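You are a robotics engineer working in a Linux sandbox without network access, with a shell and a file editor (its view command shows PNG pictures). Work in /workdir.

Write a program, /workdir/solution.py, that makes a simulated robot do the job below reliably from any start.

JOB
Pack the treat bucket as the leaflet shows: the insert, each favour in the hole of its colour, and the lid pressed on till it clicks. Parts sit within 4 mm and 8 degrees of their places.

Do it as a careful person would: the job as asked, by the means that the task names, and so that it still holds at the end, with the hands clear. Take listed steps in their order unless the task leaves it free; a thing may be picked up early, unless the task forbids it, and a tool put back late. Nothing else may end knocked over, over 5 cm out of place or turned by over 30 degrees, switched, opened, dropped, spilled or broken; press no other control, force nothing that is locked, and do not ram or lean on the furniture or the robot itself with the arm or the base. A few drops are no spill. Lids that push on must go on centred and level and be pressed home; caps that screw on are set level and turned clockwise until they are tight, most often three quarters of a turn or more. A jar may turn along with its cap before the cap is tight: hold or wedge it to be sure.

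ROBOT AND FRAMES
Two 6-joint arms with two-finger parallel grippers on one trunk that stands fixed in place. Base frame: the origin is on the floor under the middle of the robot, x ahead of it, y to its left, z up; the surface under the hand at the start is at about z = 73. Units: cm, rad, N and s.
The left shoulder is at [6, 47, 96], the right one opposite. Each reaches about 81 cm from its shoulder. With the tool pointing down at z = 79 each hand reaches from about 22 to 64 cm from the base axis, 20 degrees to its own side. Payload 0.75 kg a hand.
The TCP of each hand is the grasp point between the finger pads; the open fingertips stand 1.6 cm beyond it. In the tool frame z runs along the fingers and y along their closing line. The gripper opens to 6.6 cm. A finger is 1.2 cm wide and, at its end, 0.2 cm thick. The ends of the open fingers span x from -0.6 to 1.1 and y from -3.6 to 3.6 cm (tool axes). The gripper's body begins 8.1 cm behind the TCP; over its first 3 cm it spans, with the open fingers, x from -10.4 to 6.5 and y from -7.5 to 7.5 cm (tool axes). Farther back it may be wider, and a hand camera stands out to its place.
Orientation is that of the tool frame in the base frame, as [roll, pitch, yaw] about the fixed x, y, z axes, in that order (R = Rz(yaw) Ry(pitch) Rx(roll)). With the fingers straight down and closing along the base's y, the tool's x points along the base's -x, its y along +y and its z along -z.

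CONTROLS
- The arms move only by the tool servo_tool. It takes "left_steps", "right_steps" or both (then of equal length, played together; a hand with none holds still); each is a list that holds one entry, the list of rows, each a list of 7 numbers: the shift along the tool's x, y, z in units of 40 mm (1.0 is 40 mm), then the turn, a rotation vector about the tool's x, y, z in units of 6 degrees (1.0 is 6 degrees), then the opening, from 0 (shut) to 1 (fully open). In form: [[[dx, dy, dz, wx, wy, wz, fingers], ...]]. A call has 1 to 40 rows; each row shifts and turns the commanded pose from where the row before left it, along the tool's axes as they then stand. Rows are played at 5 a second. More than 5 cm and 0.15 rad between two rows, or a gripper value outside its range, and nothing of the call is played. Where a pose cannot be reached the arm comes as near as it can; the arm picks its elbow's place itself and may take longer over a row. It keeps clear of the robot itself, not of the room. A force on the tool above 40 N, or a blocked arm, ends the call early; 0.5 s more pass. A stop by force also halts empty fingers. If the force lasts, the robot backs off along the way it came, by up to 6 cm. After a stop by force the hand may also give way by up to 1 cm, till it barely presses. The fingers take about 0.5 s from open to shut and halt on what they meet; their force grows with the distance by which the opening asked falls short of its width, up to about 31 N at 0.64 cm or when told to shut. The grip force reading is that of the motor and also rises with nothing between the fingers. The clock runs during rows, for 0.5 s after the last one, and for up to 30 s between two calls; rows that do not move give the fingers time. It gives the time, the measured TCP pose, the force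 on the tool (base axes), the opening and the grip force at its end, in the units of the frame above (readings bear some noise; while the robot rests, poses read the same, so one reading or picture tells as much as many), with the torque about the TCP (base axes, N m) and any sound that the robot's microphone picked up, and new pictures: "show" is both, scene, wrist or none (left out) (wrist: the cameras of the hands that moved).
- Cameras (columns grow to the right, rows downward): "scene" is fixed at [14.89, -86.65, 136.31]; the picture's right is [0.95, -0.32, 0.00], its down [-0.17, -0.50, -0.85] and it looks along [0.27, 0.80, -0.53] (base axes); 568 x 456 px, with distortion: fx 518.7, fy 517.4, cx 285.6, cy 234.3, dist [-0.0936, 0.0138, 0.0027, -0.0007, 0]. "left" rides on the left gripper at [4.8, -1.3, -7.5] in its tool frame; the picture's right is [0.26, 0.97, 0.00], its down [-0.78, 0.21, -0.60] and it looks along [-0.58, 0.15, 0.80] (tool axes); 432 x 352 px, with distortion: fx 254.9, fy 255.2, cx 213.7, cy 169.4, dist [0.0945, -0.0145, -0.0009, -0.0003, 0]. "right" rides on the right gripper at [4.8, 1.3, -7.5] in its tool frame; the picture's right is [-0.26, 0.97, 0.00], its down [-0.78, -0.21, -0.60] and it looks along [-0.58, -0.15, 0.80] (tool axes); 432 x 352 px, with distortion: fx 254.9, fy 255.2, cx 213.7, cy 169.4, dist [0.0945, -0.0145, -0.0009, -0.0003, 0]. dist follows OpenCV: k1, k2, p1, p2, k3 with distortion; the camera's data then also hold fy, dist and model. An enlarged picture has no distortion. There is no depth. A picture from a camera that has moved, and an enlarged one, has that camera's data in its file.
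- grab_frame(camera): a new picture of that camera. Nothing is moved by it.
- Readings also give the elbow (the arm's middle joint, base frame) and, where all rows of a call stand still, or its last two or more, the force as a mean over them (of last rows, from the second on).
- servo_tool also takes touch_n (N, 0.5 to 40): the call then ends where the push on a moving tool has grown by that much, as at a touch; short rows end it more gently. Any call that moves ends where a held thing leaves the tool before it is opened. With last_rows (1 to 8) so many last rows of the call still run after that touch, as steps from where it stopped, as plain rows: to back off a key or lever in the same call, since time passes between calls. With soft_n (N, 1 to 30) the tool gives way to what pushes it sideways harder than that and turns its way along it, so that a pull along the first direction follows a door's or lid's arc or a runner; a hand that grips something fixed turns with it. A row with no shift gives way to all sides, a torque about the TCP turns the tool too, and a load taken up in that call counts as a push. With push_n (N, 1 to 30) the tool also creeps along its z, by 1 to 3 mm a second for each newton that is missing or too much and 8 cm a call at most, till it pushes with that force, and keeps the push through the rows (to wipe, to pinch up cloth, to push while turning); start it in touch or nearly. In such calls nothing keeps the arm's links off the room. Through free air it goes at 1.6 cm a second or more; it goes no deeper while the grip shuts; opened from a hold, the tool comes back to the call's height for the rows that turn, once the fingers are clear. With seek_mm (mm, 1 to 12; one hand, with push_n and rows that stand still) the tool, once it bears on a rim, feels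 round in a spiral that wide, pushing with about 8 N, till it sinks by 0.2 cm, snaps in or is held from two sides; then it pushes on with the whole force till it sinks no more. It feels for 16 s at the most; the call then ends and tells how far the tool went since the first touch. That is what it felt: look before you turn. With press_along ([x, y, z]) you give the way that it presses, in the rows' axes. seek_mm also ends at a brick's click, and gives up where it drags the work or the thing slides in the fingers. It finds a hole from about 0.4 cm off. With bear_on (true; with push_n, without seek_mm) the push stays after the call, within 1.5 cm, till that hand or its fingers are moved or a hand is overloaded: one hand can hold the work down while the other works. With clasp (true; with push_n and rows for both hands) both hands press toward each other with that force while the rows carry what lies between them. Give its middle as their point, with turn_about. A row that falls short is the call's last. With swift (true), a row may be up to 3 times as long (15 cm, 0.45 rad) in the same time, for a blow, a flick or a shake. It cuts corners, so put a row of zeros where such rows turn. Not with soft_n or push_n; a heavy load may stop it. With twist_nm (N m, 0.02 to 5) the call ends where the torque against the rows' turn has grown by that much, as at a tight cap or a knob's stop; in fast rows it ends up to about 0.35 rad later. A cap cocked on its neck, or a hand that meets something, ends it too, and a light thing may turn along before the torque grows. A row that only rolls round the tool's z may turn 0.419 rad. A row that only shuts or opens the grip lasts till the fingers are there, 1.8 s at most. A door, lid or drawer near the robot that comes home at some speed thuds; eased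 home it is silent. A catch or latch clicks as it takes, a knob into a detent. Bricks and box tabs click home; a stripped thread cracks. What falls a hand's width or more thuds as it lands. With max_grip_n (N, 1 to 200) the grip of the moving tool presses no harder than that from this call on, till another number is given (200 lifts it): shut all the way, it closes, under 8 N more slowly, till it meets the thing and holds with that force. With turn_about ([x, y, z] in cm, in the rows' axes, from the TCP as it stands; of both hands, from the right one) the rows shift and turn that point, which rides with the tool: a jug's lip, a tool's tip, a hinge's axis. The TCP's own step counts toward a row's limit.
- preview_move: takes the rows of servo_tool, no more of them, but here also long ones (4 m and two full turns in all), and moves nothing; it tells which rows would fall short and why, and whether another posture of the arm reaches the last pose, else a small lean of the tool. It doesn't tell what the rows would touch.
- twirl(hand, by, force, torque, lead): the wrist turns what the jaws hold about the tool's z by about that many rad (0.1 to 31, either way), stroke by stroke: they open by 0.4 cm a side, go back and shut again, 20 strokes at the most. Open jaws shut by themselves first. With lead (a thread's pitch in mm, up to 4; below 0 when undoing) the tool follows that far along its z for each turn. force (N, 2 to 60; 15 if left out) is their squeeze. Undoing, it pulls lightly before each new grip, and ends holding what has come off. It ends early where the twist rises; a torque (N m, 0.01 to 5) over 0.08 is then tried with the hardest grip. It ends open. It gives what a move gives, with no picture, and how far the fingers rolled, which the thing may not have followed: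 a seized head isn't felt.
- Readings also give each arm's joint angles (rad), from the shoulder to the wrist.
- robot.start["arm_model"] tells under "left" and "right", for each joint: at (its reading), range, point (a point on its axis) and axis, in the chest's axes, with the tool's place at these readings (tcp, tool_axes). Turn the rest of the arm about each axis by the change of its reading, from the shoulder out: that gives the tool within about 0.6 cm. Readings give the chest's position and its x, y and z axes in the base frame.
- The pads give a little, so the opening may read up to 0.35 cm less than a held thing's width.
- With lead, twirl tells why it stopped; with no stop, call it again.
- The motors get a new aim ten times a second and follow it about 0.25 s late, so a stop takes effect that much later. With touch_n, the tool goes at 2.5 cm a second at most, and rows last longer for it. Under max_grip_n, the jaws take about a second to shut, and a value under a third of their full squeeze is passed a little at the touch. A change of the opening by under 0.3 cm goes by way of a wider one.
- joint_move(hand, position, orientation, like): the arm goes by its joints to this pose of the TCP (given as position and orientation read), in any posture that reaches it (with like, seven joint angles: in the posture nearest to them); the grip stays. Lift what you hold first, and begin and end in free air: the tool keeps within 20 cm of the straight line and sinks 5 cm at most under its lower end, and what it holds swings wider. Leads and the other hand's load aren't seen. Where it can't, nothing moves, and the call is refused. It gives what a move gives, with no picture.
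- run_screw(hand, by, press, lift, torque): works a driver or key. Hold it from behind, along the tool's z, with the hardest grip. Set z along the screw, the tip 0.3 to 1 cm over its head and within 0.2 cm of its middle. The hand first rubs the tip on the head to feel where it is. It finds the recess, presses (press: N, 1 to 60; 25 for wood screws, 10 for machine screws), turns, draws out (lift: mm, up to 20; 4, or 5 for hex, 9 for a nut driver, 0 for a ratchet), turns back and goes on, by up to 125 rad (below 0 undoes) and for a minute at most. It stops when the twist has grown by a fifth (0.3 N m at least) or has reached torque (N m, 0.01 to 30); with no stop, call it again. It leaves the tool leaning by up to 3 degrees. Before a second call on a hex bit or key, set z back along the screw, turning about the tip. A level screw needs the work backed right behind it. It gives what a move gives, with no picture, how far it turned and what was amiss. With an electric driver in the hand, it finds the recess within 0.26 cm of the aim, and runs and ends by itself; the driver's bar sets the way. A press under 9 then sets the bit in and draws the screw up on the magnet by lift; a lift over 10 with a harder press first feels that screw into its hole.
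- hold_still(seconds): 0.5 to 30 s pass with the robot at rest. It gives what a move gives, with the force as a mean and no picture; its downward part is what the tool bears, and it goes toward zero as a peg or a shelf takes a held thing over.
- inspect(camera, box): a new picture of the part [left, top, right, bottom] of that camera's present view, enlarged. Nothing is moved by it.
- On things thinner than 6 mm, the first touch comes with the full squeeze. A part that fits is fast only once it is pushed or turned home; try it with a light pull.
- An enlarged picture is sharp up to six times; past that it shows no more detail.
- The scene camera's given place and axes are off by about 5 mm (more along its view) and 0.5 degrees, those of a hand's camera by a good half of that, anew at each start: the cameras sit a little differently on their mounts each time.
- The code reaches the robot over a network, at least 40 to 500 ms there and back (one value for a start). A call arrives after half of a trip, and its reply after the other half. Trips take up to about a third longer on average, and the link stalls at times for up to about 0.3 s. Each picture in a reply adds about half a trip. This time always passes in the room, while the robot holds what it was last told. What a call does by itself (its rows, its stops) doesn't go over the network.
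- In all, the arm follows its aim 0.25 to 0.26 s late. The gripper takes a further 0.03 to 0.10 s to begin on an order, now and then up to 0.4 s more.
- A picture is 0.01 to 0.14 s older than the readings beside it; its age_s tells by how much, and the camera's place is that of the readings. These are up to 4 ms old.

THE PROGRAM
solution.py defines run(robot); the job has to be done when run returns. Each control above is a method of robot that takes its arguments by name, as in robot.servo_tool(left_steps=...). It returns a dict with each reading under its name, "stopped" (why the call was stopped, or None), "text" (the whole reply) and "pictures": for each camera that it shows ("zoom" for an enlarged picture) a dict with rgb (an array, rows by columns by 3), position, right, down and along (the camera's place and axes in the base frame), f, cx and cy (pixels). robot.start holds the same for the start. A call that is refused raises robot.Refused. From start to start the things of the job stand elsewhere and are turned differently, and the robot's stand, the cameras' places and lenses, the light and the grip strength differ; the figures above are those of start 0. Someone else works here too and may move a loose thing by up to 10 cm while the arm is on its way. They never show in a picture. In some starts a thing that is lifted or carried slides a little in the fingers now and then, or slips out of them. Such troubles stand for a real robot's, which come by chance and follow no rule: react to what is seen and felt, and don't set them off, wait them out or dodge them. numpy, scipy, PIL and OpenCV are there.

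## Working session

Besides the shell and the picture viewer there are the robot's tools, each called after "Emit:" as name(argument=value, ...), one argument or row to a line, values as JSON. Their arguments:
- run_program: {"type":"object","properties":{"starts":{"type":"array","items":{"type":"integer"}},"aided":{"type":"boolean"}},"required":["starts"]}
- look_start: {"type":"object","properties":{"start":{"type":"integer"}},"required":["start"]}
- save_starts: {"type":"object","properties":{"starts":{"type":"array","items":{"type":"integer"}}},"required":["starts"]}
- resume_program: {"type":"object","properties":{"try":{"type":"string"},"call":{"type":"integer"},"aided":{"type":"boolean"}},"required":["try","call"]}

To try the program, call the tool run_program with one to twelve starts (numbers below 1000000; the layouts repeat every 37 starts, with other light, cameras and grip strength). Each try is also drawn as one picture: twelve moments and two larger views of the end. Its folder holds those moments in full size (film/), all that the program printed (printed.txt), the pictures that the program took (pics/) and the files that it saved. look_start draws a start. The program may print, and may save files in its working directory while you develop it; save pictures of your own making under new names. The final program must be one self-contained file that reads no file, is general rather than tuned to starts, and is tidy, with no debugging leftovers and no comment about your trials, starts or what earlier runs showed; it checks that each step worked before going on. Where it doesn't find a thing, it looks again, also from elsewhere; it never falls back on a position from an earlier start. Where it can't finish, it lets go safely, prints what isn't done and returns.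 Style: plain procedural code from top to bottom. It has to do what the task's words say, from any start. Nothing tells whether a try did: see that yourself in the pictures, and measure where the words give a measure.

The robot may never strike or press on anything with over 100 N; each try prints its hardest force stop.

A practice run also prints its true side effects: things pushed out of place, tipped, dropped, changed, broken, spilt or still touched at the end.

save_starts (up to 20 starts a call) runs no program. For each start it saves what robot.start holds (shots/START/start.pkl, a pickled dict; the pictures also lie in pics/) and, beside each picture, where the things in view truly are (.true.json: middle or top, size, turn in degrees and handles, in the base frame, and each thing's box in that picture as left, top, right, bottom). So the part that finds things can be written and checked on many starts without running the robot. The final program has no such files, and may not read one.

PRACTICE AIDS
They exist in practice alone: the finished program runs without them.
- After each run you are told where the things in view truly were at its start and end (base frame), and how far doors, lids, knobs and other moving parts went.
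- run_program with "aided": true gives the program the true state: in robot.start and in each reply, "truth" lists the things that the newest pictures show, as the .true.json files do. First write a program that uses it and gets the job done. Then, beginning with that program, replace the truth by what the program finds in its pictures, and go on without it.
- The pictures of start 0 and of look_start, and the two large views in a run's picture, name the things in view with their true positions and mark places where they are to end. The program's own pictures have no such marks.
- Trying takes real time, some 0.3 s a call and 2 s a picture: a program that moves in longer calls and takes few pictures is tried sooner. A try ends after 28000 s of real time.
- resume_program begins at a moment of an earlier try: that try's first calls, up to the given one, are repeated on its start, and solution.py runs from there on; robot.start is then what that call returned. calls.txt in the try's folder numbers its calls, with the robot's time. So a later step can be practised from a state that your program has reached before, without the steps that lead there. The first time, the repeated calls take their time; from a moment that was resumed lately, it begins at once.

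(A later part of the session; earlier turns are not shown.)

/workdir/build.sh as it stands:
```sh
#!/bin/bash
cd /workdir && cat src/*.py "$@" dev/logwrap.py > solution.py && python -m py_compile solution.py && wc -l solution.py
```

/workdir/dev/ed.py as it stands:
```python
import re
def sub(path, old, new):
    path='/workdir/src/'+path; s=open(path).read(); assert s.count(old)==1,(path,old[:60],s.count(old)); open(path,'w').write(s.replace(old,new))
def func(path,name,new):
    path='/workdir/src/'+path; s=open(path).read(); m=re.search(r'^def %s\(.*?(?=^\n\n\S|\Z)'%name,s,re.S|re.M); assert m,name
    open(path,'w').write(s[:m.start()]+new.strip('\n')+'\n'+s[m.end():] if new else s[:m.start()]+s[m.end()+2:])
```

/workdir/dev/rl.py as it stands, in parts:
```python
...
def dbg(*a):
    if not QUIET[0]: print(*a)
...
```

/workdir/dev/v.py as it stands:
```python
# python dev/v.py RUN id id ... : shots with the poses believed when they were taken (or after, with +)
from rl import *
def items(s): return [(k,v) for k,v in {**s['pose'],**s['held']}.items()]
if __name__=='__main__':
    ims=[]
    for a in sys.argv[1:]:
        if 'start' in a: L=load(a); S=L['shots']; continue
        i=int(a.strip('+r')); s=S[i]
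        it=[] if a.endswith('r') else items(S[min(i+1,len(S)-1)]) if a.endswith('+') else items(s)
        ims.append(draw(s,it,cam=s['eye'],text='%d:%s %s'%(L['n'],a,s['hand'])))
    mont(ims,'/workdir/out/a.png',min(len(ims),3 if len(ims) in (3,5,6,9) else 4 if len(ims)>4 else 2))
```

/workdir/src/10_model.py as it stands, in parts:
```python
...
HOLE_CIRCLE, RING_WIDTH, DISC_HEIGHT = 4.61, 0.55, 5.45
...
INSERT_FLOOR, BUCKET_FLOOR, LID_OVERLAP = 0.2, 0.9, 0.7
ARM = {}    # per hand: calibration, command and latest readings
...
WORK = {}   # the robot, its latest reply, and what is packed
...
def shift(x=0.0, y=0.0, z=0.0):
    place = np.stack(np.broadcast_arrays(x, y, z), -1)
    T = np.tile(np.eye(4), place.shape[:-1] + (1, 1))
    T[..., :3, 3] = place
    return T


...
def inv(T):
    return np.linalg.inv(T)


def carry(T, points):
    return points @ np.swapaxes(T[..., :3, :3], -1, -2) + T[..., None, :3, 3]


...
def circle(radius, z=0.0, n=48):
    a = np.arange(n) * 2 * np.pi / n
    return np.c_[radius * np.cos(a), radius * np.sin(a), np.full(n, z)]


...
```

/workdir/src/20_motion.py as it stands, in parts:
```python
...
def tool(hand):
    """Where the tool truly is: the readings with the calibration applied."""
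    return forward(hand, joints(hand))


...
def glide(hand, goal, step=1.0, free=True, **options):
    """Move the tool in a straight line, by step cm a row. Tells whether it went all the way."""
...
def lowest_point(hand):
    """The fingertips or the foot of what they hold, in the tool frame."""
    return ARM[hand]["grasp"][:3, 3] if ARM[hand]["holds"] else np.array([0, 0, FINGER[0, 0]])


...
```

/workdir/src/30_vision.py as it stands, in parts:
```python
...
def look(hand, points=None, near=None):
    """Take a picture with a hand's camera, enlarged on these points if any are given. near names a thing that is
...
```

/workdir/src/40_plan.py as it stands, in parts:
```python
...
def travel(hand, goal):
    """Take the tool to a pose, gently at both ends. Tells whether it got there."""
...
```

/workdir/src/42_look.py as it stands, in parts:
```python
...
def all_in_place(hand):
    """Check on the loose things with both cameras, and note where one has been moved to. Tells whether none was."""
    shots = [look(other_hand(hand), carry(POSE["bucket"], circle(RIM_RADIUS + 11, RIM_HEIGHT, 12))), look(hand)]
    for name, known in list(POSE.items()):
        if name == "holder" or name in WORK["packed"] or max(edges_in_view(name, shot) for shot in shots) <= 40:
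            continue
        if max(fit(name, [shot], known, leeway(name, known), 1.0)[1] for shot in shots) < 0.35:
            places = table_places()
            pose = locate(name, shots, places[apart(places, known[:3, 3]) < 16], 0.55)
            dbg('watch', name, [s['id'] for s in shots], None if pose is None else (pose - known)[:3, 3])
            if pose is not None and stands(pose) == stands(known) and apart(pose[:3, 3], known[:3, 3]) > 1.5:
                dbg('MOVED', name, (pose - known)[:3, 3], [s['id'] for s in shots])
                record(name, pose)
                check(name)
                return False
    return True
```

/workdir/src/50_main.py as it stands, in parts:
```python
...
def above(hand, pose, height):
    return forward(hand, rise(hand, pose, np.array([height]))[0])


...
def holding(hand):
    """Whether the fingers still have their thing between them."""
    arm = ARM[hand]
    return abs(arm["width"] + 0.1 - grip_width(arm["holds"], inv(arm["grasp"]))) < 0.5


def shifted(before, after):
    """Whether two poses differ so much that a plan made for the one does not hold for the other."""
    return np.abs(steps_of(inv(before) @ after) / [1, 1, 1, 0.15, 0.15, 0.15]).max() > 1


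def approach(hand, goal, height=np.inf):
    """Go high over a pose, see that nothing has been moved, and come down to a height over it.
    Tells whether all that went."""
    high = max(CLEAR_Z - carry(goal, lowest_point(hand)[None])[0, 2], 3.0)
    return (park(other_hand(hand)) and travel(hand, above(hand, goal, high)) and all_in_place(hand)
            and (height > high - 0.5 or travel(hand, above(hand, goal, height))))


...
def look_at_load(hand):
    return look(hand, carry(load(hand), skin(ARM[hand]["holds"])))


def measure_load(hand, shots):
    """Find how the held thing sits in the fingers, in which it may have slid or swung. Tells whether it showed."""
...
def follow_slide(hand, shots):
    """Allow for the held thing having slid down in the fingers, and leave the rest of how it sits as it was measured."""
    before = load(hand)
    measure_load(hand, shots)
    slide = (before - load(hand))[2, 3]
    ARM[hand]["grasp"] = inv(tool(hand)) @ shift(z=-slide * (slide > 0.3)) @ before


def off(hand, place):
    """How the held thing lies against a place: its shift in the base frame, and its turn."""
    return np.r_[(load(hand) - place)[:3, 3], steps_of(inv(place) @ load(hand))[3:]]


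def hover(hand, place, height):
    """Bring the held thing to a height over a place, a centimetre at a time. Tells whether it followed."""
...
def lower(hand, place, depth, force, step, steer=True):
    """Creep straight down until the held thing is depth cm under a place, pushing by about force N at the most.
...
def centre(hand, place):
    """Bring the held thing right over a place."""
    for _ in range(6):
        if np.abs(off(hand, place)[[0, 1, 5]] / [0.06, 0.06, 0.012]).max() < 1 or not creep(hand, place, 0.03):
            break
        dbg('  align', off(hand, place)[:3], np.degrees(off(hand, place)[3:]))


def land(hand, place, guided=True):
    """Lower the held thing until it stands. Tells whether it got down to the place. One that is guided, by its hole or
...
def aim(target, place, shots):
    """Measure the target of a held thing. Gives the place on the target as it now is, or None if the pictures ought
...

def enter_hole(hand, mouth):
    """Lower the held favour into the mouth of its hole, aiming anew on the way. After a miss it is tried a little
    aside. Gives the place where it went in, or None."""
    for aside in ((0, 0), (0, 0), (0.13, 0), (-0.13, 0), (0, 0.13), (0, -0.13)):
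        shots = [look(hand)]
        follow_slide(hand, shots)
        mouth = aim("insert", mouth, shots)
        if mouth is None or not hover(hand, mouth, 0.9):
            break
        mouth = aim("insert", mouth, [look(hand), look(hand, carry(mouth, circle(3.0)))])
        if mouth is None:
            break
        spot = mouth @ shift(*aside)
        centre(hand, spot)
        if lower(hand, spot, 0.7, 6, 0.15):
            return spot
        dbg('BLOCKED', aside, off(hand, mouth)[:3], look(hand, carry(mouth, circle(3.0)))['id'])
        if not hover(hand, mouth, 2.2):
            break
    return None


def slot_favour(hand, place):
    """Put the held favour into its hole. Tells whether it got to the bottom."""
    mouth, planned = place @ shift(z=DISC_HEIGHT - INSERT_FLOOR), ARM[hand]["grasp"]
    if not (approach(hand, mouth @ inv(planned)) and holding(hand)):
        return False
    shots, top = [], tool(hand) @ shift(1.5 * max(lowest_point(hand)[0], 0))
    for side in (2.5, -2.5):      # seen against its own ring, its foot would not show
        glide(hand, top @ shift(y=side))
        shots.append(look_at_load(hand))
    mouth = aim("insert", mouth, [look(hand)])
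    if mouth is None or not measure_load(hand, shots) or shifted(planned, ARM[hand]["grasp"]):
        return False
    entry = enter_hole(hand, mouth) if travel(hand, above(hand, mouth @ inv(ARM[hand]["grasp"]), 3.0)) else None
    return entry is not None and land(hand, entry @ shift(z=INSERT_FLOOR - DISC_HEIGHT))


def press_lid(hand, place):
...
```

View /workdir/out/a.png

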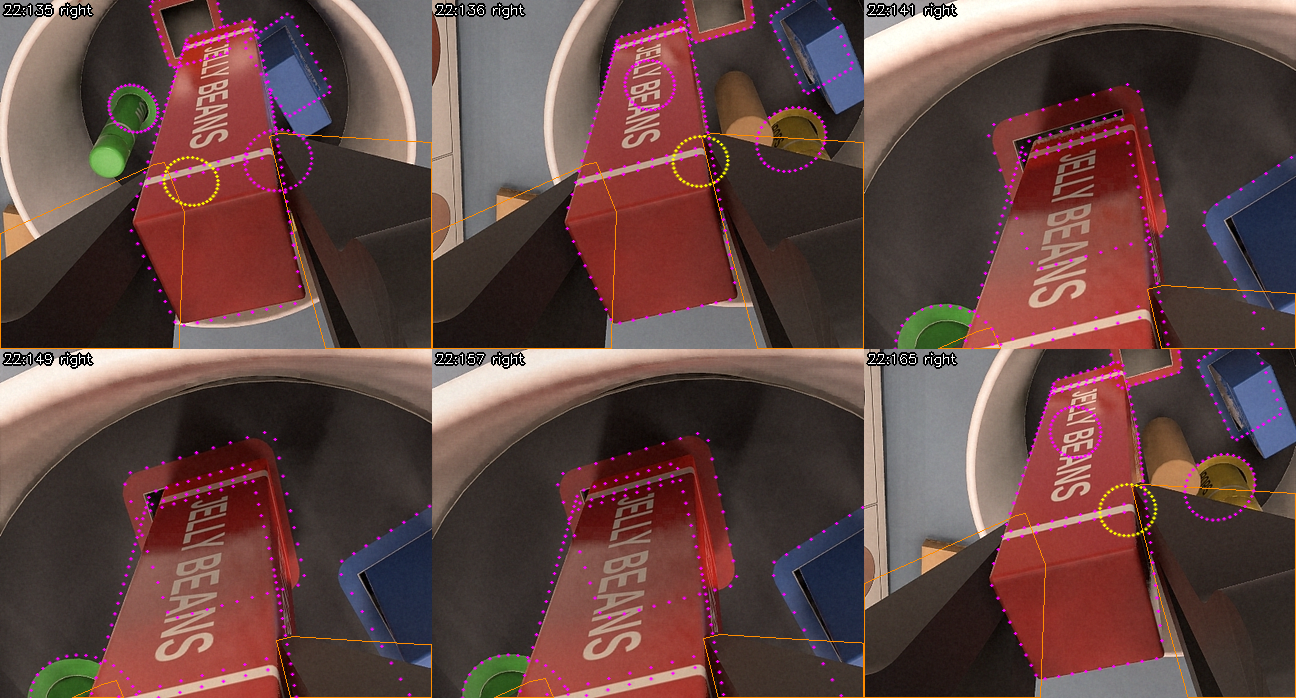

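```bash
cd /workdir && grep "creep\|align\|BLOCK" runs/017_start22/dbg.txt | awk -F'[][ ]' '$2>=530 && $2<=563' | sed 's/  */ /g; s/\[ /[/g' | cut -c1-120; grep "creep\|align\|BLOCK" runs/017_start24/dbg.txt | awk -F'[][ ]' '$2>=215 && $2<=250' | sed 's/  */ /g; s/\[ /[/g' | cut -c1-120
```

```text
[531 929s] align [-0.09 0.08 0.73] [-0.21 0.44 -0.11]
[532 930s] align [-0.21 -0.02 0.51] [-0.69 0.3 0.22]
[533 931s] align [0.04 -0.15 0.48] [-0.32 -0.13 0.16]
[534 932s] align [0.12 0.09 0.46] [-0.03 0.2 0.03]
[535 933s] align [-0.1 0.09 0.46] [-0.38 0.38 -0.09]
[536 934s] align [-0.19 -0.02 0.46] [-0.61 0.33 -0.08]
[537 936s] creep [0.16 -0.03 0.44] [-0.06 -0.04 -0.13] 0.67 [3. 1.7 2.5]
[538 937s] creep [0.24 0.04 0.42] [0.18 0.06 -0.15] 0.54 [-0.2 -0.3 1.9]
[539 938s] creep [0.32 0.08 0.38] [0.33 0.04 -0.32] 0.43 [1.4 1. 2.1]
[540 939s] creep [0.26 0.09 0.28] [0.33 0.03 -0.34] 0.60 [2. 1.7 3.6]
[541 940s] creep [-0.21 -0.09 -0.06] [-0.57 0.2 0.22] 0.60 [1.6 1.4 2.7]
[542 941s] creep [-0.27 -0.15 -0.08] [-0.74 0.21 0.22] 0.48 [-6.9 -6.4 6.1]
[543 942s] creep [-0.22 -0.12 -0.09] [-0.67 0.21 0.28] 0.34 [-6.6 -7.5 7.2]
[544 943s] creep [-0.08 -0.07 -0.12] [-0.44 0.2 0.27] 0.21 [-3.1 -3.1 8.8]
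[545 943s] BLOCKED (0, 0) [-0.08 -0.07 -0.12] 141
[554 953s] creep [-0.11 0.1 0.61] [-0.02 0.27 0.21] 0.60 [3. 3.5 2.8]
[555 954s] creep [0.11 -0.07 0.58] [0.21 -0.16 -0.12] 0.48 [2.8 2.7 1.9]
[556 955s] creep [0.06 -0.12 0.45] [0.21 -0.18 -0.15] 0.60 [2.2 3.5 3.1]
[557 956s] creep [-0.08 -0.06 0.31] [-0.06 0.12 -0.24] 0.60 [-3. -3.6 1.5]
[558 957s] creep [-0.01 0.2 0.29] [0.35 0.47 0.25] 0.47 [1.5 2.1 3.6]
[559 958s] creep [0.09 0.24 0.15] [0.41 0.52 0.23] 0.60 [1.2 1.3 2.4]
[560 959s] creep [-0.01 -0.1 -0.1 ] [0.06 -0.02 -0.19] 0.60 [1.2 1.4 1.6]
[561 961s] creep [-0.06 -0.06 -0.11] [-0.03 0.22 -0.09] 0.46 [2.2 1. 7.5]
[562 962s] creep [-0.05 0.01 -0.12] [0.08 0.32 -0.21] 0.32 [1.5 2.4 9.7]
[563 962s] BLOCKED (0, 0) [-0.05 0.01 -0.12] 145
[220 392s] align [0.03 0.07 0.93] [0.39 0.07 -0.03]
[221 393s] align [-0.01 0.05 0.9 ] [0.39 0.07 -0.03]
[222 394s] creep [0.12 -0.11 0.79] [0.39 -0.28 0.07] 0.60 [0.9 0.7 0.3]
[223 395s] creep [-0.05 0.04 0.8 ] [0.4 0.18 0.07] 0.44 [-2.9 -1.9 0.4]
[224 396s] creep [-0.03 0.07 0.79] [0.52 0.18 0.17] 0.30 [-0.4 -1.9 2.4]
[225 397s] creep [0.06 0.14 0.74] [0.74 0.11 0.09] 0.20 [1. 2.5 3.1]
[226 398s] creep [0.08 0.18 0.58] [0.74 0.11 0.08] 0.60 [1.5 1.2 3.2]
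[227 398s] creep [-0.1 -0.03 0.35] [0.28 0.17 -0.07] 0.60 [1.9 2.2 2.3]
[228 399s] creep [0.06 -0.16 0.08] [0.28 -0.29 0.03] 0.60 [0.8 0.6 2.4]
[229 400s] creep [0.06 -0.17 0. ] [0.28 -0.3 0.02] 0.53 [-0.7 -1.5 3. ]
[230 401s] creep [0.07 -0.17 -0.04] [0.28 -0.3 0.02] 0.42 [-1. -3. 5.1]
[231 402s] creep [0.07 -0.17 -0.04] [0.28 -0.3 0.02] 0.27 [-1.3 -0.8 7.6]
[232 402s] BLOCKED (0, 0) [0.07 -0.17 -0.04] 67
[239 408s] creep [-0.06 -0.12 0.6 ] [-0.3 -0.06 -0.14] 0.60 [-1.2 -1.5 2.8]
[240 409s] creep [0.09 0.03 0.58] [0.1 -0.07 -0.18] 0.47 [0.7 2. 4.3]
[241 410s] creep [0.12 0.07 0.39] [0.1 -0.07 -0.19] 0.60 [1.7 1.1 2.9]
[242 411s] creep [-0.11 0.02 0.24] [-0.27 0.22 0.35] 0.60 [1.8 1. 2.3]
[243 412s] creep [-0.25 -0.09 0.06] [-0.57 0.22 0.14] 0.60 [1.1 0.3 1.8]
[244 413s] creep [0.01 -0.04 -0.05] [-0.13 -0.07 -0.2 ] 0.60 [-0.1 0.3 2.9]
[245 414s] creep [0.08 -0.01 -0.34] [0.1 -0.09 -0.36] 0.60 [2.4 1.4 2.6]
[246 415s] creep [0.06 -0.04 -0.48] [-0. -0.09 -0.02] 0.60 [-3.4 -2.5 0.8]
[247 416s] creep [-0.13 0.02 -0.68] [-0.26 0.2 0.46] 0.60 [-3. -2.8 1.6]
[248 417s] creep [0.08 0.06 -0.74] [0.06 0.02 0.02] 0.50 [2.1 1.7 3.3]
```

```bash
cd /workdir/dev && python - <<'E'
from ed import *
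func('50_main.py','enter_hole','''
def line_up(hand, mouth):
    """Measure the held favour and its hole, and bring it close over the hole's mouth. Gives the mouth's pose as it
    was seen last, or None."""
    arm, planned = ARM[hand], ARM[hand]["grasp"]
    if not (approach(hand, mouth @ inv(planned)) and holding(hand)):
        return None
    shots, top = [], tool(hand) @ shift(1.5 * max(lowest_point(hand)[0], 0))
    for side in (2.5, -2.5):      # seen against its own ring, its foot would not show
        glide(hand, top @ shift(y=side))
        shots.append(look_at_load(hand))
    mouth = aim("insert", mouth, [look(hand)])
    if mouth is None or not measure_load(hand, shots) or shifted(planned, arm["grasp"]):
        return None
    if not travel(hand, above(hand, mouth @ inv(arm["grasp"]), 3.0)):
        return None
    shots = [look(hand)]
    follow_slide(hand, shots)
    mouth = aim("insert", mouth, shots)
    if mouth is None or not hover(hand, mouth, 0.9):
        return None
    return aim("insert", mouth, [look(hand), look(hand, carry(mouth, circle(3.0)))])
''')
func('50_main.py','slot_favour','''
def slot_favour(hand, place):
    """Put the held favour into its hole; after two misses it is tried a little aside. Tells whether it got to the
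    bottom."""
    mouth = place @ shift(z=DISC_HEIGHT - INSERT_FLOOR)
    for scatter in (0, 0, 0.13, 0.13):
        mouth = line_up(hand, mouth)
        if mouth is None:
            break
        spot = shift(*WORK["dice"].choice(circle(scatter))) @ mouth
        centre(hand, spot)
        if lower(hand, spot, 0.7, 6, 0.15):
            return land(hand, spot @ shift(z=INSERT_FLOOR - DISC_HEIGHT))
        dbg('BLOCKED', scatter, off(hand, mouth)[:3], look(hand, carry(mouth, circle(3.0)))['id'])
    return False
''')
sub('42_look.py',"""            dbg('watch', name, [s['id'] for s in shots], None if pose is None else (pose - known)[:3, 3])
""","""            if name == 'bucket' or pose is not None: dbg('watch', name, [s['id'] for s in shots], None if pose is None else (pose - known)[:3, 3])
""")
E
cd .. && ./build.sh && OMP_NUM_THREADS=1 python dev/v.py 017_start22 35 36 63 64 130 131
```

```text
1545 solution.py
```

View /workdir/out/a.png

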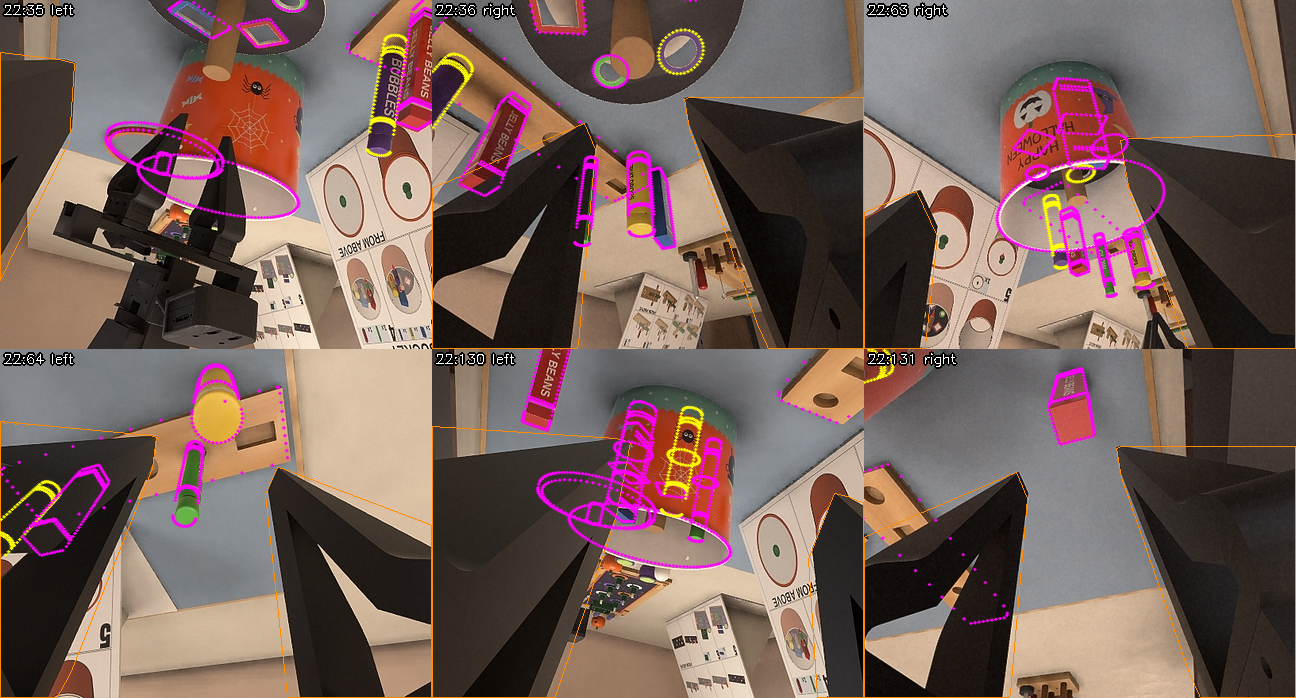

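Emit:
run_program(
  starts=[26,64,65,29,30,68,32,33,34,35,73,37],
  aided=true,
)

```text
start 26: the program ran to its end; ended at 1081 s after 824 calls; force stops 0; side effects: none; picture: runs/018_start26/film.png
truly, at the start (base frame, cm): treat bucket middle [43.1, -10.0, 81.1], turned -5.0 degrees; card insert middle [37.4, 17.9, 79.9], turned 12.0 degrees; bubble tube middle [55.4, 9.5, 79.8], turned -91.0 degrees; sweet tube middle [63.2, 29.9, 79.3], turned 133.0 degrees; crayon box middle [64.9, 19.4, 79.1], turned 126.0 degrees; jelly bean box middle [55.5, 15.3, 79.5], turned -91.0 degrees; glow stick middle [55.6, 26.9, 80.0], turned -91.0 degrees; bucket lid middle [45.8, -33.6, 75.8], turned -41.0 degrees; favour holder middle [55.6, 21.3, 74.5], turned -91.0 degrees; bucket kit board middle [52.6, -5.8, 73.4], turned -91.0 degrees
truly, at the end (base frame, cm): treat bucket middle [43.6, -9.8, 81.1], turned -4.0 degrees; card insert middle [43.7, -9.8, 80.8], turned 119.0 degrees; bubble tube middle [45.8, -5.5, 80.7], turned 96.0 degrees; sweet tube middle [40.3, -6.7, 80.4], turned -13.0 degrees; crayon box middle [39.6, -12.0, 80.2], turned 120.0 degrees; jelly bean box middle [44.7, -14.2, 80.4], turned -79.0 degrees; glow stick middle [48.3, -10.4, 80.9], turned 142.0 degrees; bucket lid middle [43.6, -9.8, 89.4], turned -16.0 degrees; ball of twine middle [42.7, -58.8, 76.6], turned -89.0 degrees; winding peg middle [51.5, 62.8, 76.1], turned -90.0 degrees

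start 64: the program ran to its end; ended at 1076 s after 627 calls; force stops 0; side effects: none; picture: runs/018_start64/film.png
truly, at the start (base frame, cm): treat bucket middle [33.4, -3.6, 81.1], turned 99.0 degrees; card insert middle [34.2, 19.8, 79.9], turned -165.0 degrees; bubble tube middle [49.5, 10.8, 79.8], turned -90.0 degrees; sweet tube middle [41.9, 45.7, 74.4], turned 179.0 degrees; crayon box middle [50.3, 45.3, 73.8], turned 4.0 degrees; jelly bean box middle [49.5, 16.6, 79.5], turned -90.0 degrees; glow stick middle [49.5, 28.2, 80.0], turned -90.0 degrees; bucket lid middle [39.9, -29.5, 75.8], turned 77.0 degrees; bucket kit board middle [47.0, -4.5, 73.4], turned -90.0 degrees; leaflet middle [65.4, -4.5, 87.2], turned -90.0 degrees; favour holder middle [49.5, 22.7, 74.5], turned -90.0 degrees
truly, at the end (base frame, cm): treat bucket middle [34.0, -3.1, 81.1], turned 97.0 degrees; card insert middle [34.1, -3.1, 80.8], turned 176.0 degrees; bubble tube middle [31.6, 0.8, 80.7], turned -12.0 degrees; sweet tube middle [29.7, -4.2, 80.4], turned 94.0 degrees; crayon box middle [33.9, -7.6, 80.2], turned -4.0 degrees; jelly bean box middle [38.5, -4.7, 80.4], turned 68.0 degrees; glow stick middle [37.1, 0.4, 80.9], turned 171.0 degrees; bucket lid middle [34.0, -3.1, 89.4], turned 107.0 degrees; ball of twine middle [31.4, -55.9, 76.6], turned -111.0 degrees; cauldron shade middle [47.5, -52.5, 74.6], turned -90.0 degrees; pumpkin shade middle [46.5, -59.8, 74.9], turned -70.0 degrees; ghost shade middle [55.0, -52.7, 75.2], turned -60.0 degrees; winding peg middle [46.5, 67.8, 76.1], turned -90.0 degrees; cauldron shade middle [54.0, -59.9, 74.6], turned -90.0 degrees; favour holder middle [49.4, 22.7, 74.5], turned -90.0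 degrees

start 65: the program ran to its end; ended at 441 s after 238 calls; force stops 0; side effects: none; picture: runs/018_start65/film.png
truly, at the start (base frame, cm): treat bucket middle [34.2, -13.3, 81.1], turned -82.0 degrees; card insert middle [34.9, 22.7, 79.9], turned -116.0 degrees; bubble tube middle [51.3, 1.8, 79.8], turned -89.0 degrees; sweet tube middle [30.6, 1.6, 79.3], turned -139.0 degrees; crayon box middle [37.3, 4.3, 79.1], turned 165.0 degrees; jelly bean box middle [51.1, 7.6, 79.5], turned -89.0 degrees; glow stick middle [50.9, 19.2, 80.0], turned -89.0 degrees; bucket lid middle [44.0, -43.3, 75.8], turned 89.0 degrees; favour holder middle [51.0, 13.6, 74.5], turned -89.0 degrees; bucket kit board middle [49.1, -13.6, 73.4], turned -89.0 degrees; leaflet middle [67.5, -13.2, 87.2], turned -89.0 degrees
truly, at the end (base frame, cm): treat bucket middle [34.2, -13.3, 81.1], turned -82.0 degrees; card insert middle [34.9, 22.7, 79.9], turned -116.0 degrees; bubble tube middle [51.3, 1.8, 79.8], turned -89.0 degrees; sweet tube middle [30.6, 1.6, 79.3], turned -139.0 degrees; crayon box middle [37.3, 4.3, 79.1], turned 165.0 degrees; jelly bean box middle [51.1, 7.6, 79.5], turned -89.0 degrees; glow stick middle [50.9, 19.2, 80.0], turned -89.0 degrees; bucket lid middle [44.0, -43.3, 75.8], turned 89.0 degrees; winding peg middle [46.5, 57.8, 76.1], turned -90.0 degrees; ball of twine middle [29.1, -66.0, 76.6], turned -116.0 degrees; winding peg middle [46.5, 62.2, 76.1], turned -90.0 degrees; winding peg middle [51.0, 57.8, 76.1], turned -90.0 degrees; cauldron shade middle [47.5, -62.5, 74.6], turned -90.0 degrees; winding peg middle [51.0, 62.2, 76.1], turned -90.0 degrees; spool spindle middle [55.5, 57.8, 79.0], turned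 -90.0 degrees; crank handle middle [55.5, 62.2, 77.3], turned -90.0 degrees
Not packed: insert, crayon box, sweet tube, bubble tube, glow stick, jelly bean box, lid

start 29: the program ran to its end; ended at 930 s after 633 calls; force stops 0; side effects: none; picture: runs/018_start29/film.png
truly, at the start (base frame, cm): treat bucket middle [44.7, -9.1, 81.1], turned -113.0 degrees; card insert middle [38.4, 18.2, 79.9], turned -65.0 degrees; bubble tube middle [53.4, 11.9, 79.8], turned -90.0 degrees; sweet tube middle [39.7, 31.7, 79.3], turned -117.0 degrees; crayon box middle [59.2, 26.4, 79.1], turned 48.0 degrees; jelly bean box middle [53.4, 17.7, 79.5], turned -90.0 degrees; glow stick middle [53.5, 29.3, 80.0], turned -90.0 degrees; bucket lid middle [38.2, -31.9, 75.8], turned 176.0 degrees; bucket kit board middle [50.8, -3.4, 73.4], turned -90.0 degrees; favour holder middle [53.4, 23.8, 74.5], turned -90.0 degrees
truly, at the end (base frame, cm): treat bucket middle [44.8, -9.2, 81.1], turned -113.0 degrees; card insert middle [44.8, -9.2, 80.8], turned 102.0 degrees; bubble tube middle [47.9, -5.8, 80.7], turned -133.0 degrees; sweet tube middle [42.5, -5.2, 80.4], turned 93.0 degrees; crayon box middle [40.2, -10.2, 80.2], turned -78.0 degrees; jelly bean box middle [44.3, -13.8, 80.4], turned 84.0 degrees; glow stick middle [49.0, -11.2, 80.9], turned -41.0 degrees; bucket lid middle [44.8, -9.2, 89.4], turned -169.0 degrees; ball of twine middle [33.1, -57.3, 76.6], turned -74.0 degrees; cauldron shade middle [47.5, -52.5, 74.6], turned -90.0 degrees; pumpkin shade middle [46.5, -59.8, 74.9], turned -70.0 degrees; ghost shade middle [55.0, -52.7, 75.2], turned -60.0 degrees; winding peg middle [46.5, 67.8, 76.1], turned -90.0 degrees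; cauldron shade middle [54.0, -59.9, 74.6], turned -90.0 degrees; winding peg middle [51.0, 67.8, 76.1], turned -90.0 degrees

start 30: the program ran to its end; ended at 890 s after 600 calls; force stops 0; side effects: none; picture: runs/018_start30/film.png
truly, at the start (base frame, cm): treat bucket middle [40.3, -22.4, 81.1], turned -88.0 degrees; card insert middle [35.1, -1.1, 79.9], turned -63.0 degrees; bubble tube middle [50.3, -6.8, 79.8], turned -88.0 degrees; sweet tube middle [34.3, 12.8, 79.3], turned 159.0 degrees; crayon box middle [38.6, 14.8, 79.1], turned -79.0 degrees; jelly bean box middle [50.1, -1.0, 79.5], turned -88.0 degrees; glow stick middle [49.8, 10.6, 80.0], turned -88.0 degrees; bucket lid middle [42.6, -46.3, 75.8], turned -64.0 degrees; favour holder middle [50.0, 5.0, 74.5], turned -88.0 degrees; bucket kit board middle [48.3, -22.2, 73.4], turned -88.0 degrees; leaflet middle [66.6, -21.7, 87.2], turned -88.0 degrees
truly, at the end (base frame, cm): treat bucket middle [40.5, -22.7, 81.1], turned -87.0 degrees; card insert middle [40.6, -22.6, 80.8], turned -91.0 degrees; bubble tube middle [36.8, -25.2, 80.7], turned 37.0 degrees; sweet tube middle [41.9, -26.9, 80.4], turned -169.0 degrees; crayon box middle [45.3, -22.6, 80.2], turned -91.0 degrees; jelly bean box middle [42.1, -18.1, 80.4], turned 161.0 degrees; glow stick middle [36.8, -19.9, 80.9], turned 159.0 degrees; bucket lid middle [40.5, -22.7, 89.4], turned -35.0 degrees; winding peg middle [46.5, 47.8, 76.1], turned -90.0 degrees; winding peg middle [46.5, 52.2, 76.1], turned -90.0 degrees; winding peg middle [51.0, 47.8, 76.1], turned -90.0 degrees; winding peg middle [51.0, 52.2, 76.1], turned -90.0 degrees; spool spindle middle [55.5, 47.8, 79.0], turned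 -90.0 degrees; crank handle middle [55.5, 52.2, 77.3], turned -90.0 degrees; ball of twine middle [35.1, -72.6, 76.6], turned -66.0 degrees; bucket kit board middle [48.3, -22.2, 73.4], turned -88.0 degrees

start 68: the program ran to its end; ended at 1332 s after 787 calls; force stops 0; side effects: none; picture: runs/018_start68/film.png
truly, at the start (base frame, cm): treat bucket middle [41.6, -13.5, 81.1], turned -11.0 degrees; card insert middle [38.1, 16.1, 79.9], turned 126.0 degrees; bubble tube middle [54.3, 1.3, 79.8], turned -90.0 degrees; sweet tube middle [36.3, 1.0, 79.3], turned -85.0 degrees; crayon box middle [59.3, 28.9, 79.1], turned -117.0 degrees; jelly bean box middle [54.3, 7.1, 79.5], turned -90.0 degrees; glow stick middle [54.3, 18.7, 80.0], turned -90.0 degrees; bucket lid middle [42.7, -45.9, 75.8], turned -16.0 degrees; bucket kit board middle [51.8, -14.0, 73.4], turned -90.0 degrees; leaflet middle [70.2, -14.0, 87.2], turned -90.0 degrees; favour holder middle [54.3, 13.1, 74.5], turned -90.0 degrees
truly, at the end (base frame, cm): treat bucket middle [41.8, -13.4, 81.1], turned -12.0 degrees; card insert middle [41.8, -13.4, 80.8], turned -180.0 degrees; bubble tube middle [39.0, -9.6, 80.7], turned 126.0 degrees; sweet tube middle [37.4, -14.9, 80.4], turned 114.0 degrees; crayon box middle [41.7, -18.1, 80.2], turned -180.0 degrees; jelly bean box middle [46.2, -14.7, 80.4], turned -108.0 degrees; glow stick middle [44.5, -9.6, 80.9], turned -124.0 degrees; bucket lid middle [41.8, -13.4, 89.4], turned 15.0 degrees; ball of twine middle [39.0, -65.8, 76.6], turned -82.0 degrees; winding peg middle [51.5, 57.8, 76.1], turned -90.0 degrees; winding peg middle [51.5, 62.2, 76.1], turned -90.0 degrees

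start 32: the program ran to its end; ended at 866 s after 630 calls; force stops 0; side effects: none; picture: runs/018_start32/film.png
truly, at the start (base frame, cm): treat bucket middle [34.9, -15.4, 81.1], turned -5.0 degrees; card insert middle [33.1, 2.8, 79.9], turned 0.0 degrees; bubble tube middle [49.5, 0.8, 79.8], turned -90.0 degrees; sweet tube middle [42.5, 21.7, 79.3], turned 54.0 degrees; crayon box middle [54.9, 19.5, 79.1], turned -58.0 degrees; jelly bean box middle [49.5, 6.6, 79.5], turned -90.0 degrees; glow stick middle [49.5, 18.2, 80.0], turned -90.0 degrees; bucket lid middle [40.8, -40.2, 75.8], turned 89.0 degrees; favour holder middle [49.5, 12.7, 74.5], turned -90.0 degrees; bucket kit board middle [47.0, -14.5, 73.4], turned -90.0 degrees
truly, at the end (base frame, cm): treat bucket middle [35.0, -15.3, 81.1], turned -5.0 degrees; card insert middle [35.1, -15.2, 80.8], turned -16.0 degrees; bubble tube middle [36.7, -19.5, 80.7], turned -82.0 degrees; sweet tube middle [39.7, -14.9, 80.4], turned 148.0 degrees; crayon box middle [36.4, -10.7, 80.2], turned 164.0 degrees; jelly bean box middle [31.2, -12.7, 80.4], turned 146.0 degrees; glow stick middle [31.5, -18.0, 80.9], turned -141.0 degrees; bucket lid middle [35.0, -15.3, 89.4], turned 119.0 degrees; winding peg middle [46.5, 57.8, 76.1], turned -90.0 degrees; winding peg middle [46.5, 62.2, 76.1], turned -90.0 degrees; winding peg middle [51.0, 57.8, 76.1], turned -90.0 degrees; winding peg middle [51.0, 62.2, 76.1], turned -90.0 degrees; spool spindle middle [55.5, 57.8, 79.0], turned -90.0 degrees; crank handle middle [55.5, 62.2, 77.3], turned -90.0 degrees

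start 33: the program ran to its end; ended at 998 s after 745 calls; force stops 0; side effects: none; picture: runs/018_start33/film.png
truly, at the start (base frame, cm): treat bucket middle [27.7, -17.7, 81.1], turned 86.0 degrees; card insert middle [29.0, 14.2, 79.9], turned 172.0 degrees; bubble tube middle [44.5, 0.8, 79.8], turned -90.0 degrees; sweet tube middle [51.0, 24.6, 79.3], turned 95.0 degrees; crayon box middle [51.3, 18.4, 79.1], turned -71.0 degrees; jelly bean box middle [44.5, 6.6, 79.5], turned -90.0 degrees; glow stick middle [44.5, 18.2, 80.0], turned -90.0 degrees; bucket lid middle [34.0, -42.9, 75.8], turned -106.0 degrees; bucket kit board middle [42.0, -14.5, 73.4], turned -90.0 degrees; leaflet middle [60.4, -14.5, 87.2], turned -90.0 degrees; favour holder middle [44.5, 12.7, 74.5], turned -90.0 degrees
truly, at the end (base frame, cm): treat bucket middle [27.7, -17.6, 81.1], turned 87.0 degrees; card insert middle [27.7, -17.6, 80.8], turned 151.0 degrees; bubble tube middle [27.2, -13.0, 80.7], turned -43.0 degrees; sweet tube middle [23.2, -16.6, 80.4], turned -9.0 degrees; crayon box middle [25.4, -21.7, 80.2], turned -29.0 degrees; jelly bean box middle [30.8, -21.0, 80.4], turned -137.0 degrees; glow stick middle [31.8, -15.7, 80.9], turned 48.0 degrees; bucket lid middle [27.7, -17.6, 89.4], turned -61.0 degrees; winding peg middle [41.5, 57.8, 76.1], turned -90.0 degrees; ball of twine middle [29.6, -63.5, 76.6], turned -96.0 degrees; winding peg middle [46.0, 57.8, 76.1], turned -90.0 degrees; winding peg middle [41.5, 62.2, 76.1], turned -90.0 degrees; spool spindle middle [50.5, 57.8, 79.0], turned -90.0 degrees; winding peg middle [46.0, 62.2, 76.1], turned -90.0 degrees; cauldron shade middle [42.5, -62.5, 74.6], turned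 -90.0 degrees; crank handle middle [50.5, 62.2, 77.3], turned -90.0 degrees

start 34: the program ran to its end; ended at 937 s after 581 calls; force stops 0; side effects: none; picture: runs/018_start34/film.png
truly, at the start (base frame, cm): treat bucket middle [38.6, -6.7, 81.1], turned -80.0 degrees; card insert middle [34.6, 19.7, 79.9], turned 37.0 degrees; bubble tube middle [50.6, 11.3, 79.8], turned -90.0 degrees; sweet tube middle [45.6, 34.4, 79.3], turned -115.0 degrees; crayon box middle [56.4, 26.2, 79.1], turned 71.0 degrees; jelly bean box middle [50.6, 17.1, 79.5], turned -90.0 degrees; glow stick middle [50.6, 28.7, 80.0], turned -90.0 degrees; bucket lid middle [33.8, -28.3, 75.8], turned 178.0 degrees; bucket kit board middle [48.1, -4.0, 73.4], turned -90.0 degrees; favour holder middle [50.6, 23.1, 74.5], turned -90.0 degrees; leaflet middle [66.5, -4.0, 87.2], turned -90.0 degrees; winding peg middle [46.5, 67.8, 76.1], turned -90.0 degrees; winding peg middle [51.0, 67.8, 76.1], turned -90.0 degrees; spool spindle middle [55.5, 67.8, 79.0], turned -90.0 degrees
truly, at the end (base frame, cm): treat bucket middle [39.0, -6.5, 81.1], turned -77.0 degrees; card insert middle [39.0, -6.5, 80.8], turned 153.0 degrees; bubble tube middle [38.3, -2.0, 80.7], turned -168.0 degrees; sweet tube middle [34.5, -5.7, 80.4], turned -170.0 degrees; crayon box middle [36.9, -10.7, 80.2], turned 153.0 degrees; jelly bean box middle [42.4, -9.8, 80.4], turned -135.0 degrees; glow stick middle [43.1, -4.4, 80.9], turned -6.0 degrees; bucket lid middle [39.0, -6.5, 89.4], turned -165.0 degrees; cauldron shade middle [47.5, -52.5, 74.6], turned -90.0 degrees; ghost shade middle [55.0, -52.7, 75.2], turned -60.0 degrees; winding peg middle [46.5, 67.8,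 76.1], turned -90.0 degrees; favour holder middle [50.6, 23.1, 74.5], turned -90.0 degrees

start 35: the program ran to its end; ended at 895 s after 629 calls; force stops 0; side effects: none; picture: runs/018_start35/film.png
truly, at the start (base frame, cm): treat bucket middle [41.6, -12.1, 81.1], turned -93.0 degrees; card insert middle [35.3, 15.6, 79.9], turned -93.0 degrees; bubble tube middle [52.8, 2.6, 79.8], turned -93.0 degrees; sweet tube middle [61.3, 27.1, 79.3], turned -47.0 degrees; crayon box middle [43.3, 27.3, 79.1], turned -13.0 degrees; jelly bean box middle [53.1, 8.4, 79.5], turned -93.0 degrees; glow stick middle [53.6, 20.0, 80.0], turned -93.0 degrees; bucket lid middle [36.9, -42.1, 75.8], turned -84.0 degrees; favour holder middle [53.4, 14.5, 74.5], turned -93.0 degrees; bucket kit board middle [49.6, -12.5, 73.4], turned -93.0 degrees
truly, at the end (base frame, cm): treat bucket middle [41.7, -12.1, 81.1], turned -92.0 degrees; card insert middle [41.6, -12.1, 80.8], turned 91.0 degrees; bubble tube middle [45.3, -9.2, 80.7], turned -147.0 degrees; sweet tube middle [40.0, -7.7, 80.4], turned 136.0 degrees; crayon box middle [36.9, -12.2, 80.2], turned -89.0 degrees; jelly bean box middle [40.3, -16.4, 80.4], turned -107.0 degrees; glow stick middle [45.4, -14.8, 80.9], turned -38.0 degrees; bucket lid middle [41.7, -12.1, 89.4], turned -53.0 degrees; winding peg middle [46.5, 57.8, 76.1], turned -90.0 degrees; ball of twine middle [35.0, -67.5, 76.6], turned -115.0 degrees; winding peg middle [46.5, 62.2, 76.1], turned -90.0 degrees; winding peg middle [51.0, 57.8, 76.1], turned -90.0 degrees; winding peg middle [51.0, 62.2, 76.1], turned -90.0 degrees

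start 73: the program ran to its end; ended at 1040 s after 755 calls; force stops 0; side effects: none; picture: runs/018_start73/film.png
truly, at the start (base frame, cm): treat bucket middle [47.3, -11.4, 81.1], turned -89.0 degrees; card insert middle [41.1, 9.5, 79.9], turned 180.0 degrees; bubble tube middle [57.6, 4.0, 79.8], turned -89.0 degrees; sweet tube middle [60.6, -3.2, 79.3], turned -94.0 degrees; crayon box middle [41.2, 22.7, 79.1], turned -150.0 degrees; jelly bean box middle [57.6, 9.8, 79.5], turned -89.0 degrees; glow stick middle [57.4, 21.4, 80.0], turned -89.0 degrees; bucket lid middle [49.0, -40.9, 75.8], turned -18.0 degrees; bucket kit board middle [55.3, -11.4, 73.4], turned -89.0 degrees; leaflet middle [73.6, -11.2, 87.2], turned -89.0 degrees; favour holder middle [57.5, 15.8, 74.5], turned -89.0 degrees
truly, at the end (base frame, cm): treat bucket middle [47.5, -11.3, 81.1], turned -89.0 degrees; card insert middle [47.7, -11.3, 80.8], turned 90.0 degrees; bubble tube middle [51.4, -8.6, 80.7], turned 53.0 degrees; sweet tube middle [46.2, -6.9, 80.4], turned 134.0 degrees; crayon box middle [43.0, -11.3, 80.2], turned 90.0 degrees; jelly bean box middle [46.3, -15.7, 80.4], turned -109.0 degrees; glow stick middle [51.4, -14.0, 80.9], turned -21.0 degrees; bucket lid middle [47.5, -11.3, 89.4], turned 13.0 degrees

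start 37: the program ran to its end; ended at 1011 s after 657 calls; force stops 0; side effects: none; picture: runs/018_start37/film.png
truly, at the start (base frame, cm): treat bucket middle [38.1, -13.7, 81.1], turned -103.0 degrees; card insert middle [38.7, 13.1, 79.9], turned 176.0 degrees; bubble tube middle [51.7, 2.7, 79.8], turned -91.0 degrees; sweet tube middle [43.9, 27.4, 79.3], turned -140.0 degrees; crayon box middle [59.3, 13.8, 79.1], turned -108.0 degrees; jelly bean box middle [51.8, 8.5, 79.5], turned -91.0 degrees; glow stick middle [52.0, 20.1, 80.0], turned -91.0 degrees; bucket lid middle [43.1, -36.6, 75.8], turned 103.0 degrees; bucket kit board middle [49.0, -12.5, 73.4], turned -91.0 degrees; favour holder middle [51.9, 14.6, 74.5], turned -91.0 degrees; leaflet middle [67.3, -12.8, 87.2], turned -91.0 degrees
truly, at the end (base frame, cm): treat bucket middle [38.2, -13.5, 81.1], turned -103.0 degrees; card insert middle [38.2, -13.6, 80.8], turned 149.0 degrees; bubble tube middle [37.8, -9.1, 80.7], turned 125.0 degrees; sweet tube middle [33.7, -12.6, 80.4], turned 155.0 degrees; crayon box middle [35.8, -17.6, 80.2], turned 149.0 degrees; jelly bean box middle [41.3, -17.0, 80.4], turned -49.0 degrees; glow stick middle [42.5, -11.7, 80.9], turned 22.0 degrees; bucket lid middle [38.2, -13.5, 89.4], turned 133.0 degrees; ball of twine middle [30.7, -62.6, 76.6], turned -96.0 degrees; winding peg middle [46.5, 57.8, 76.1], turned -90.0 degrees; winding peg middle [46.5, 62.2, 76.1], turned -90.0 degrees; winding peg middle [51.0, 57.8, 76.1], turned -90.0 degrees; cauldron shade middle [47.5, -62.5, 74.6], turned -90.0 degrees; winding peg middle [51.0, 62.2, 76.1], turned -90.0 degrees; spool spindle middle [55.5, 57.8, 79.0],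 turned -90.0 degrees; crank handle middle [55.5, 62.2, 77.3], turned -90.0 degrees
```

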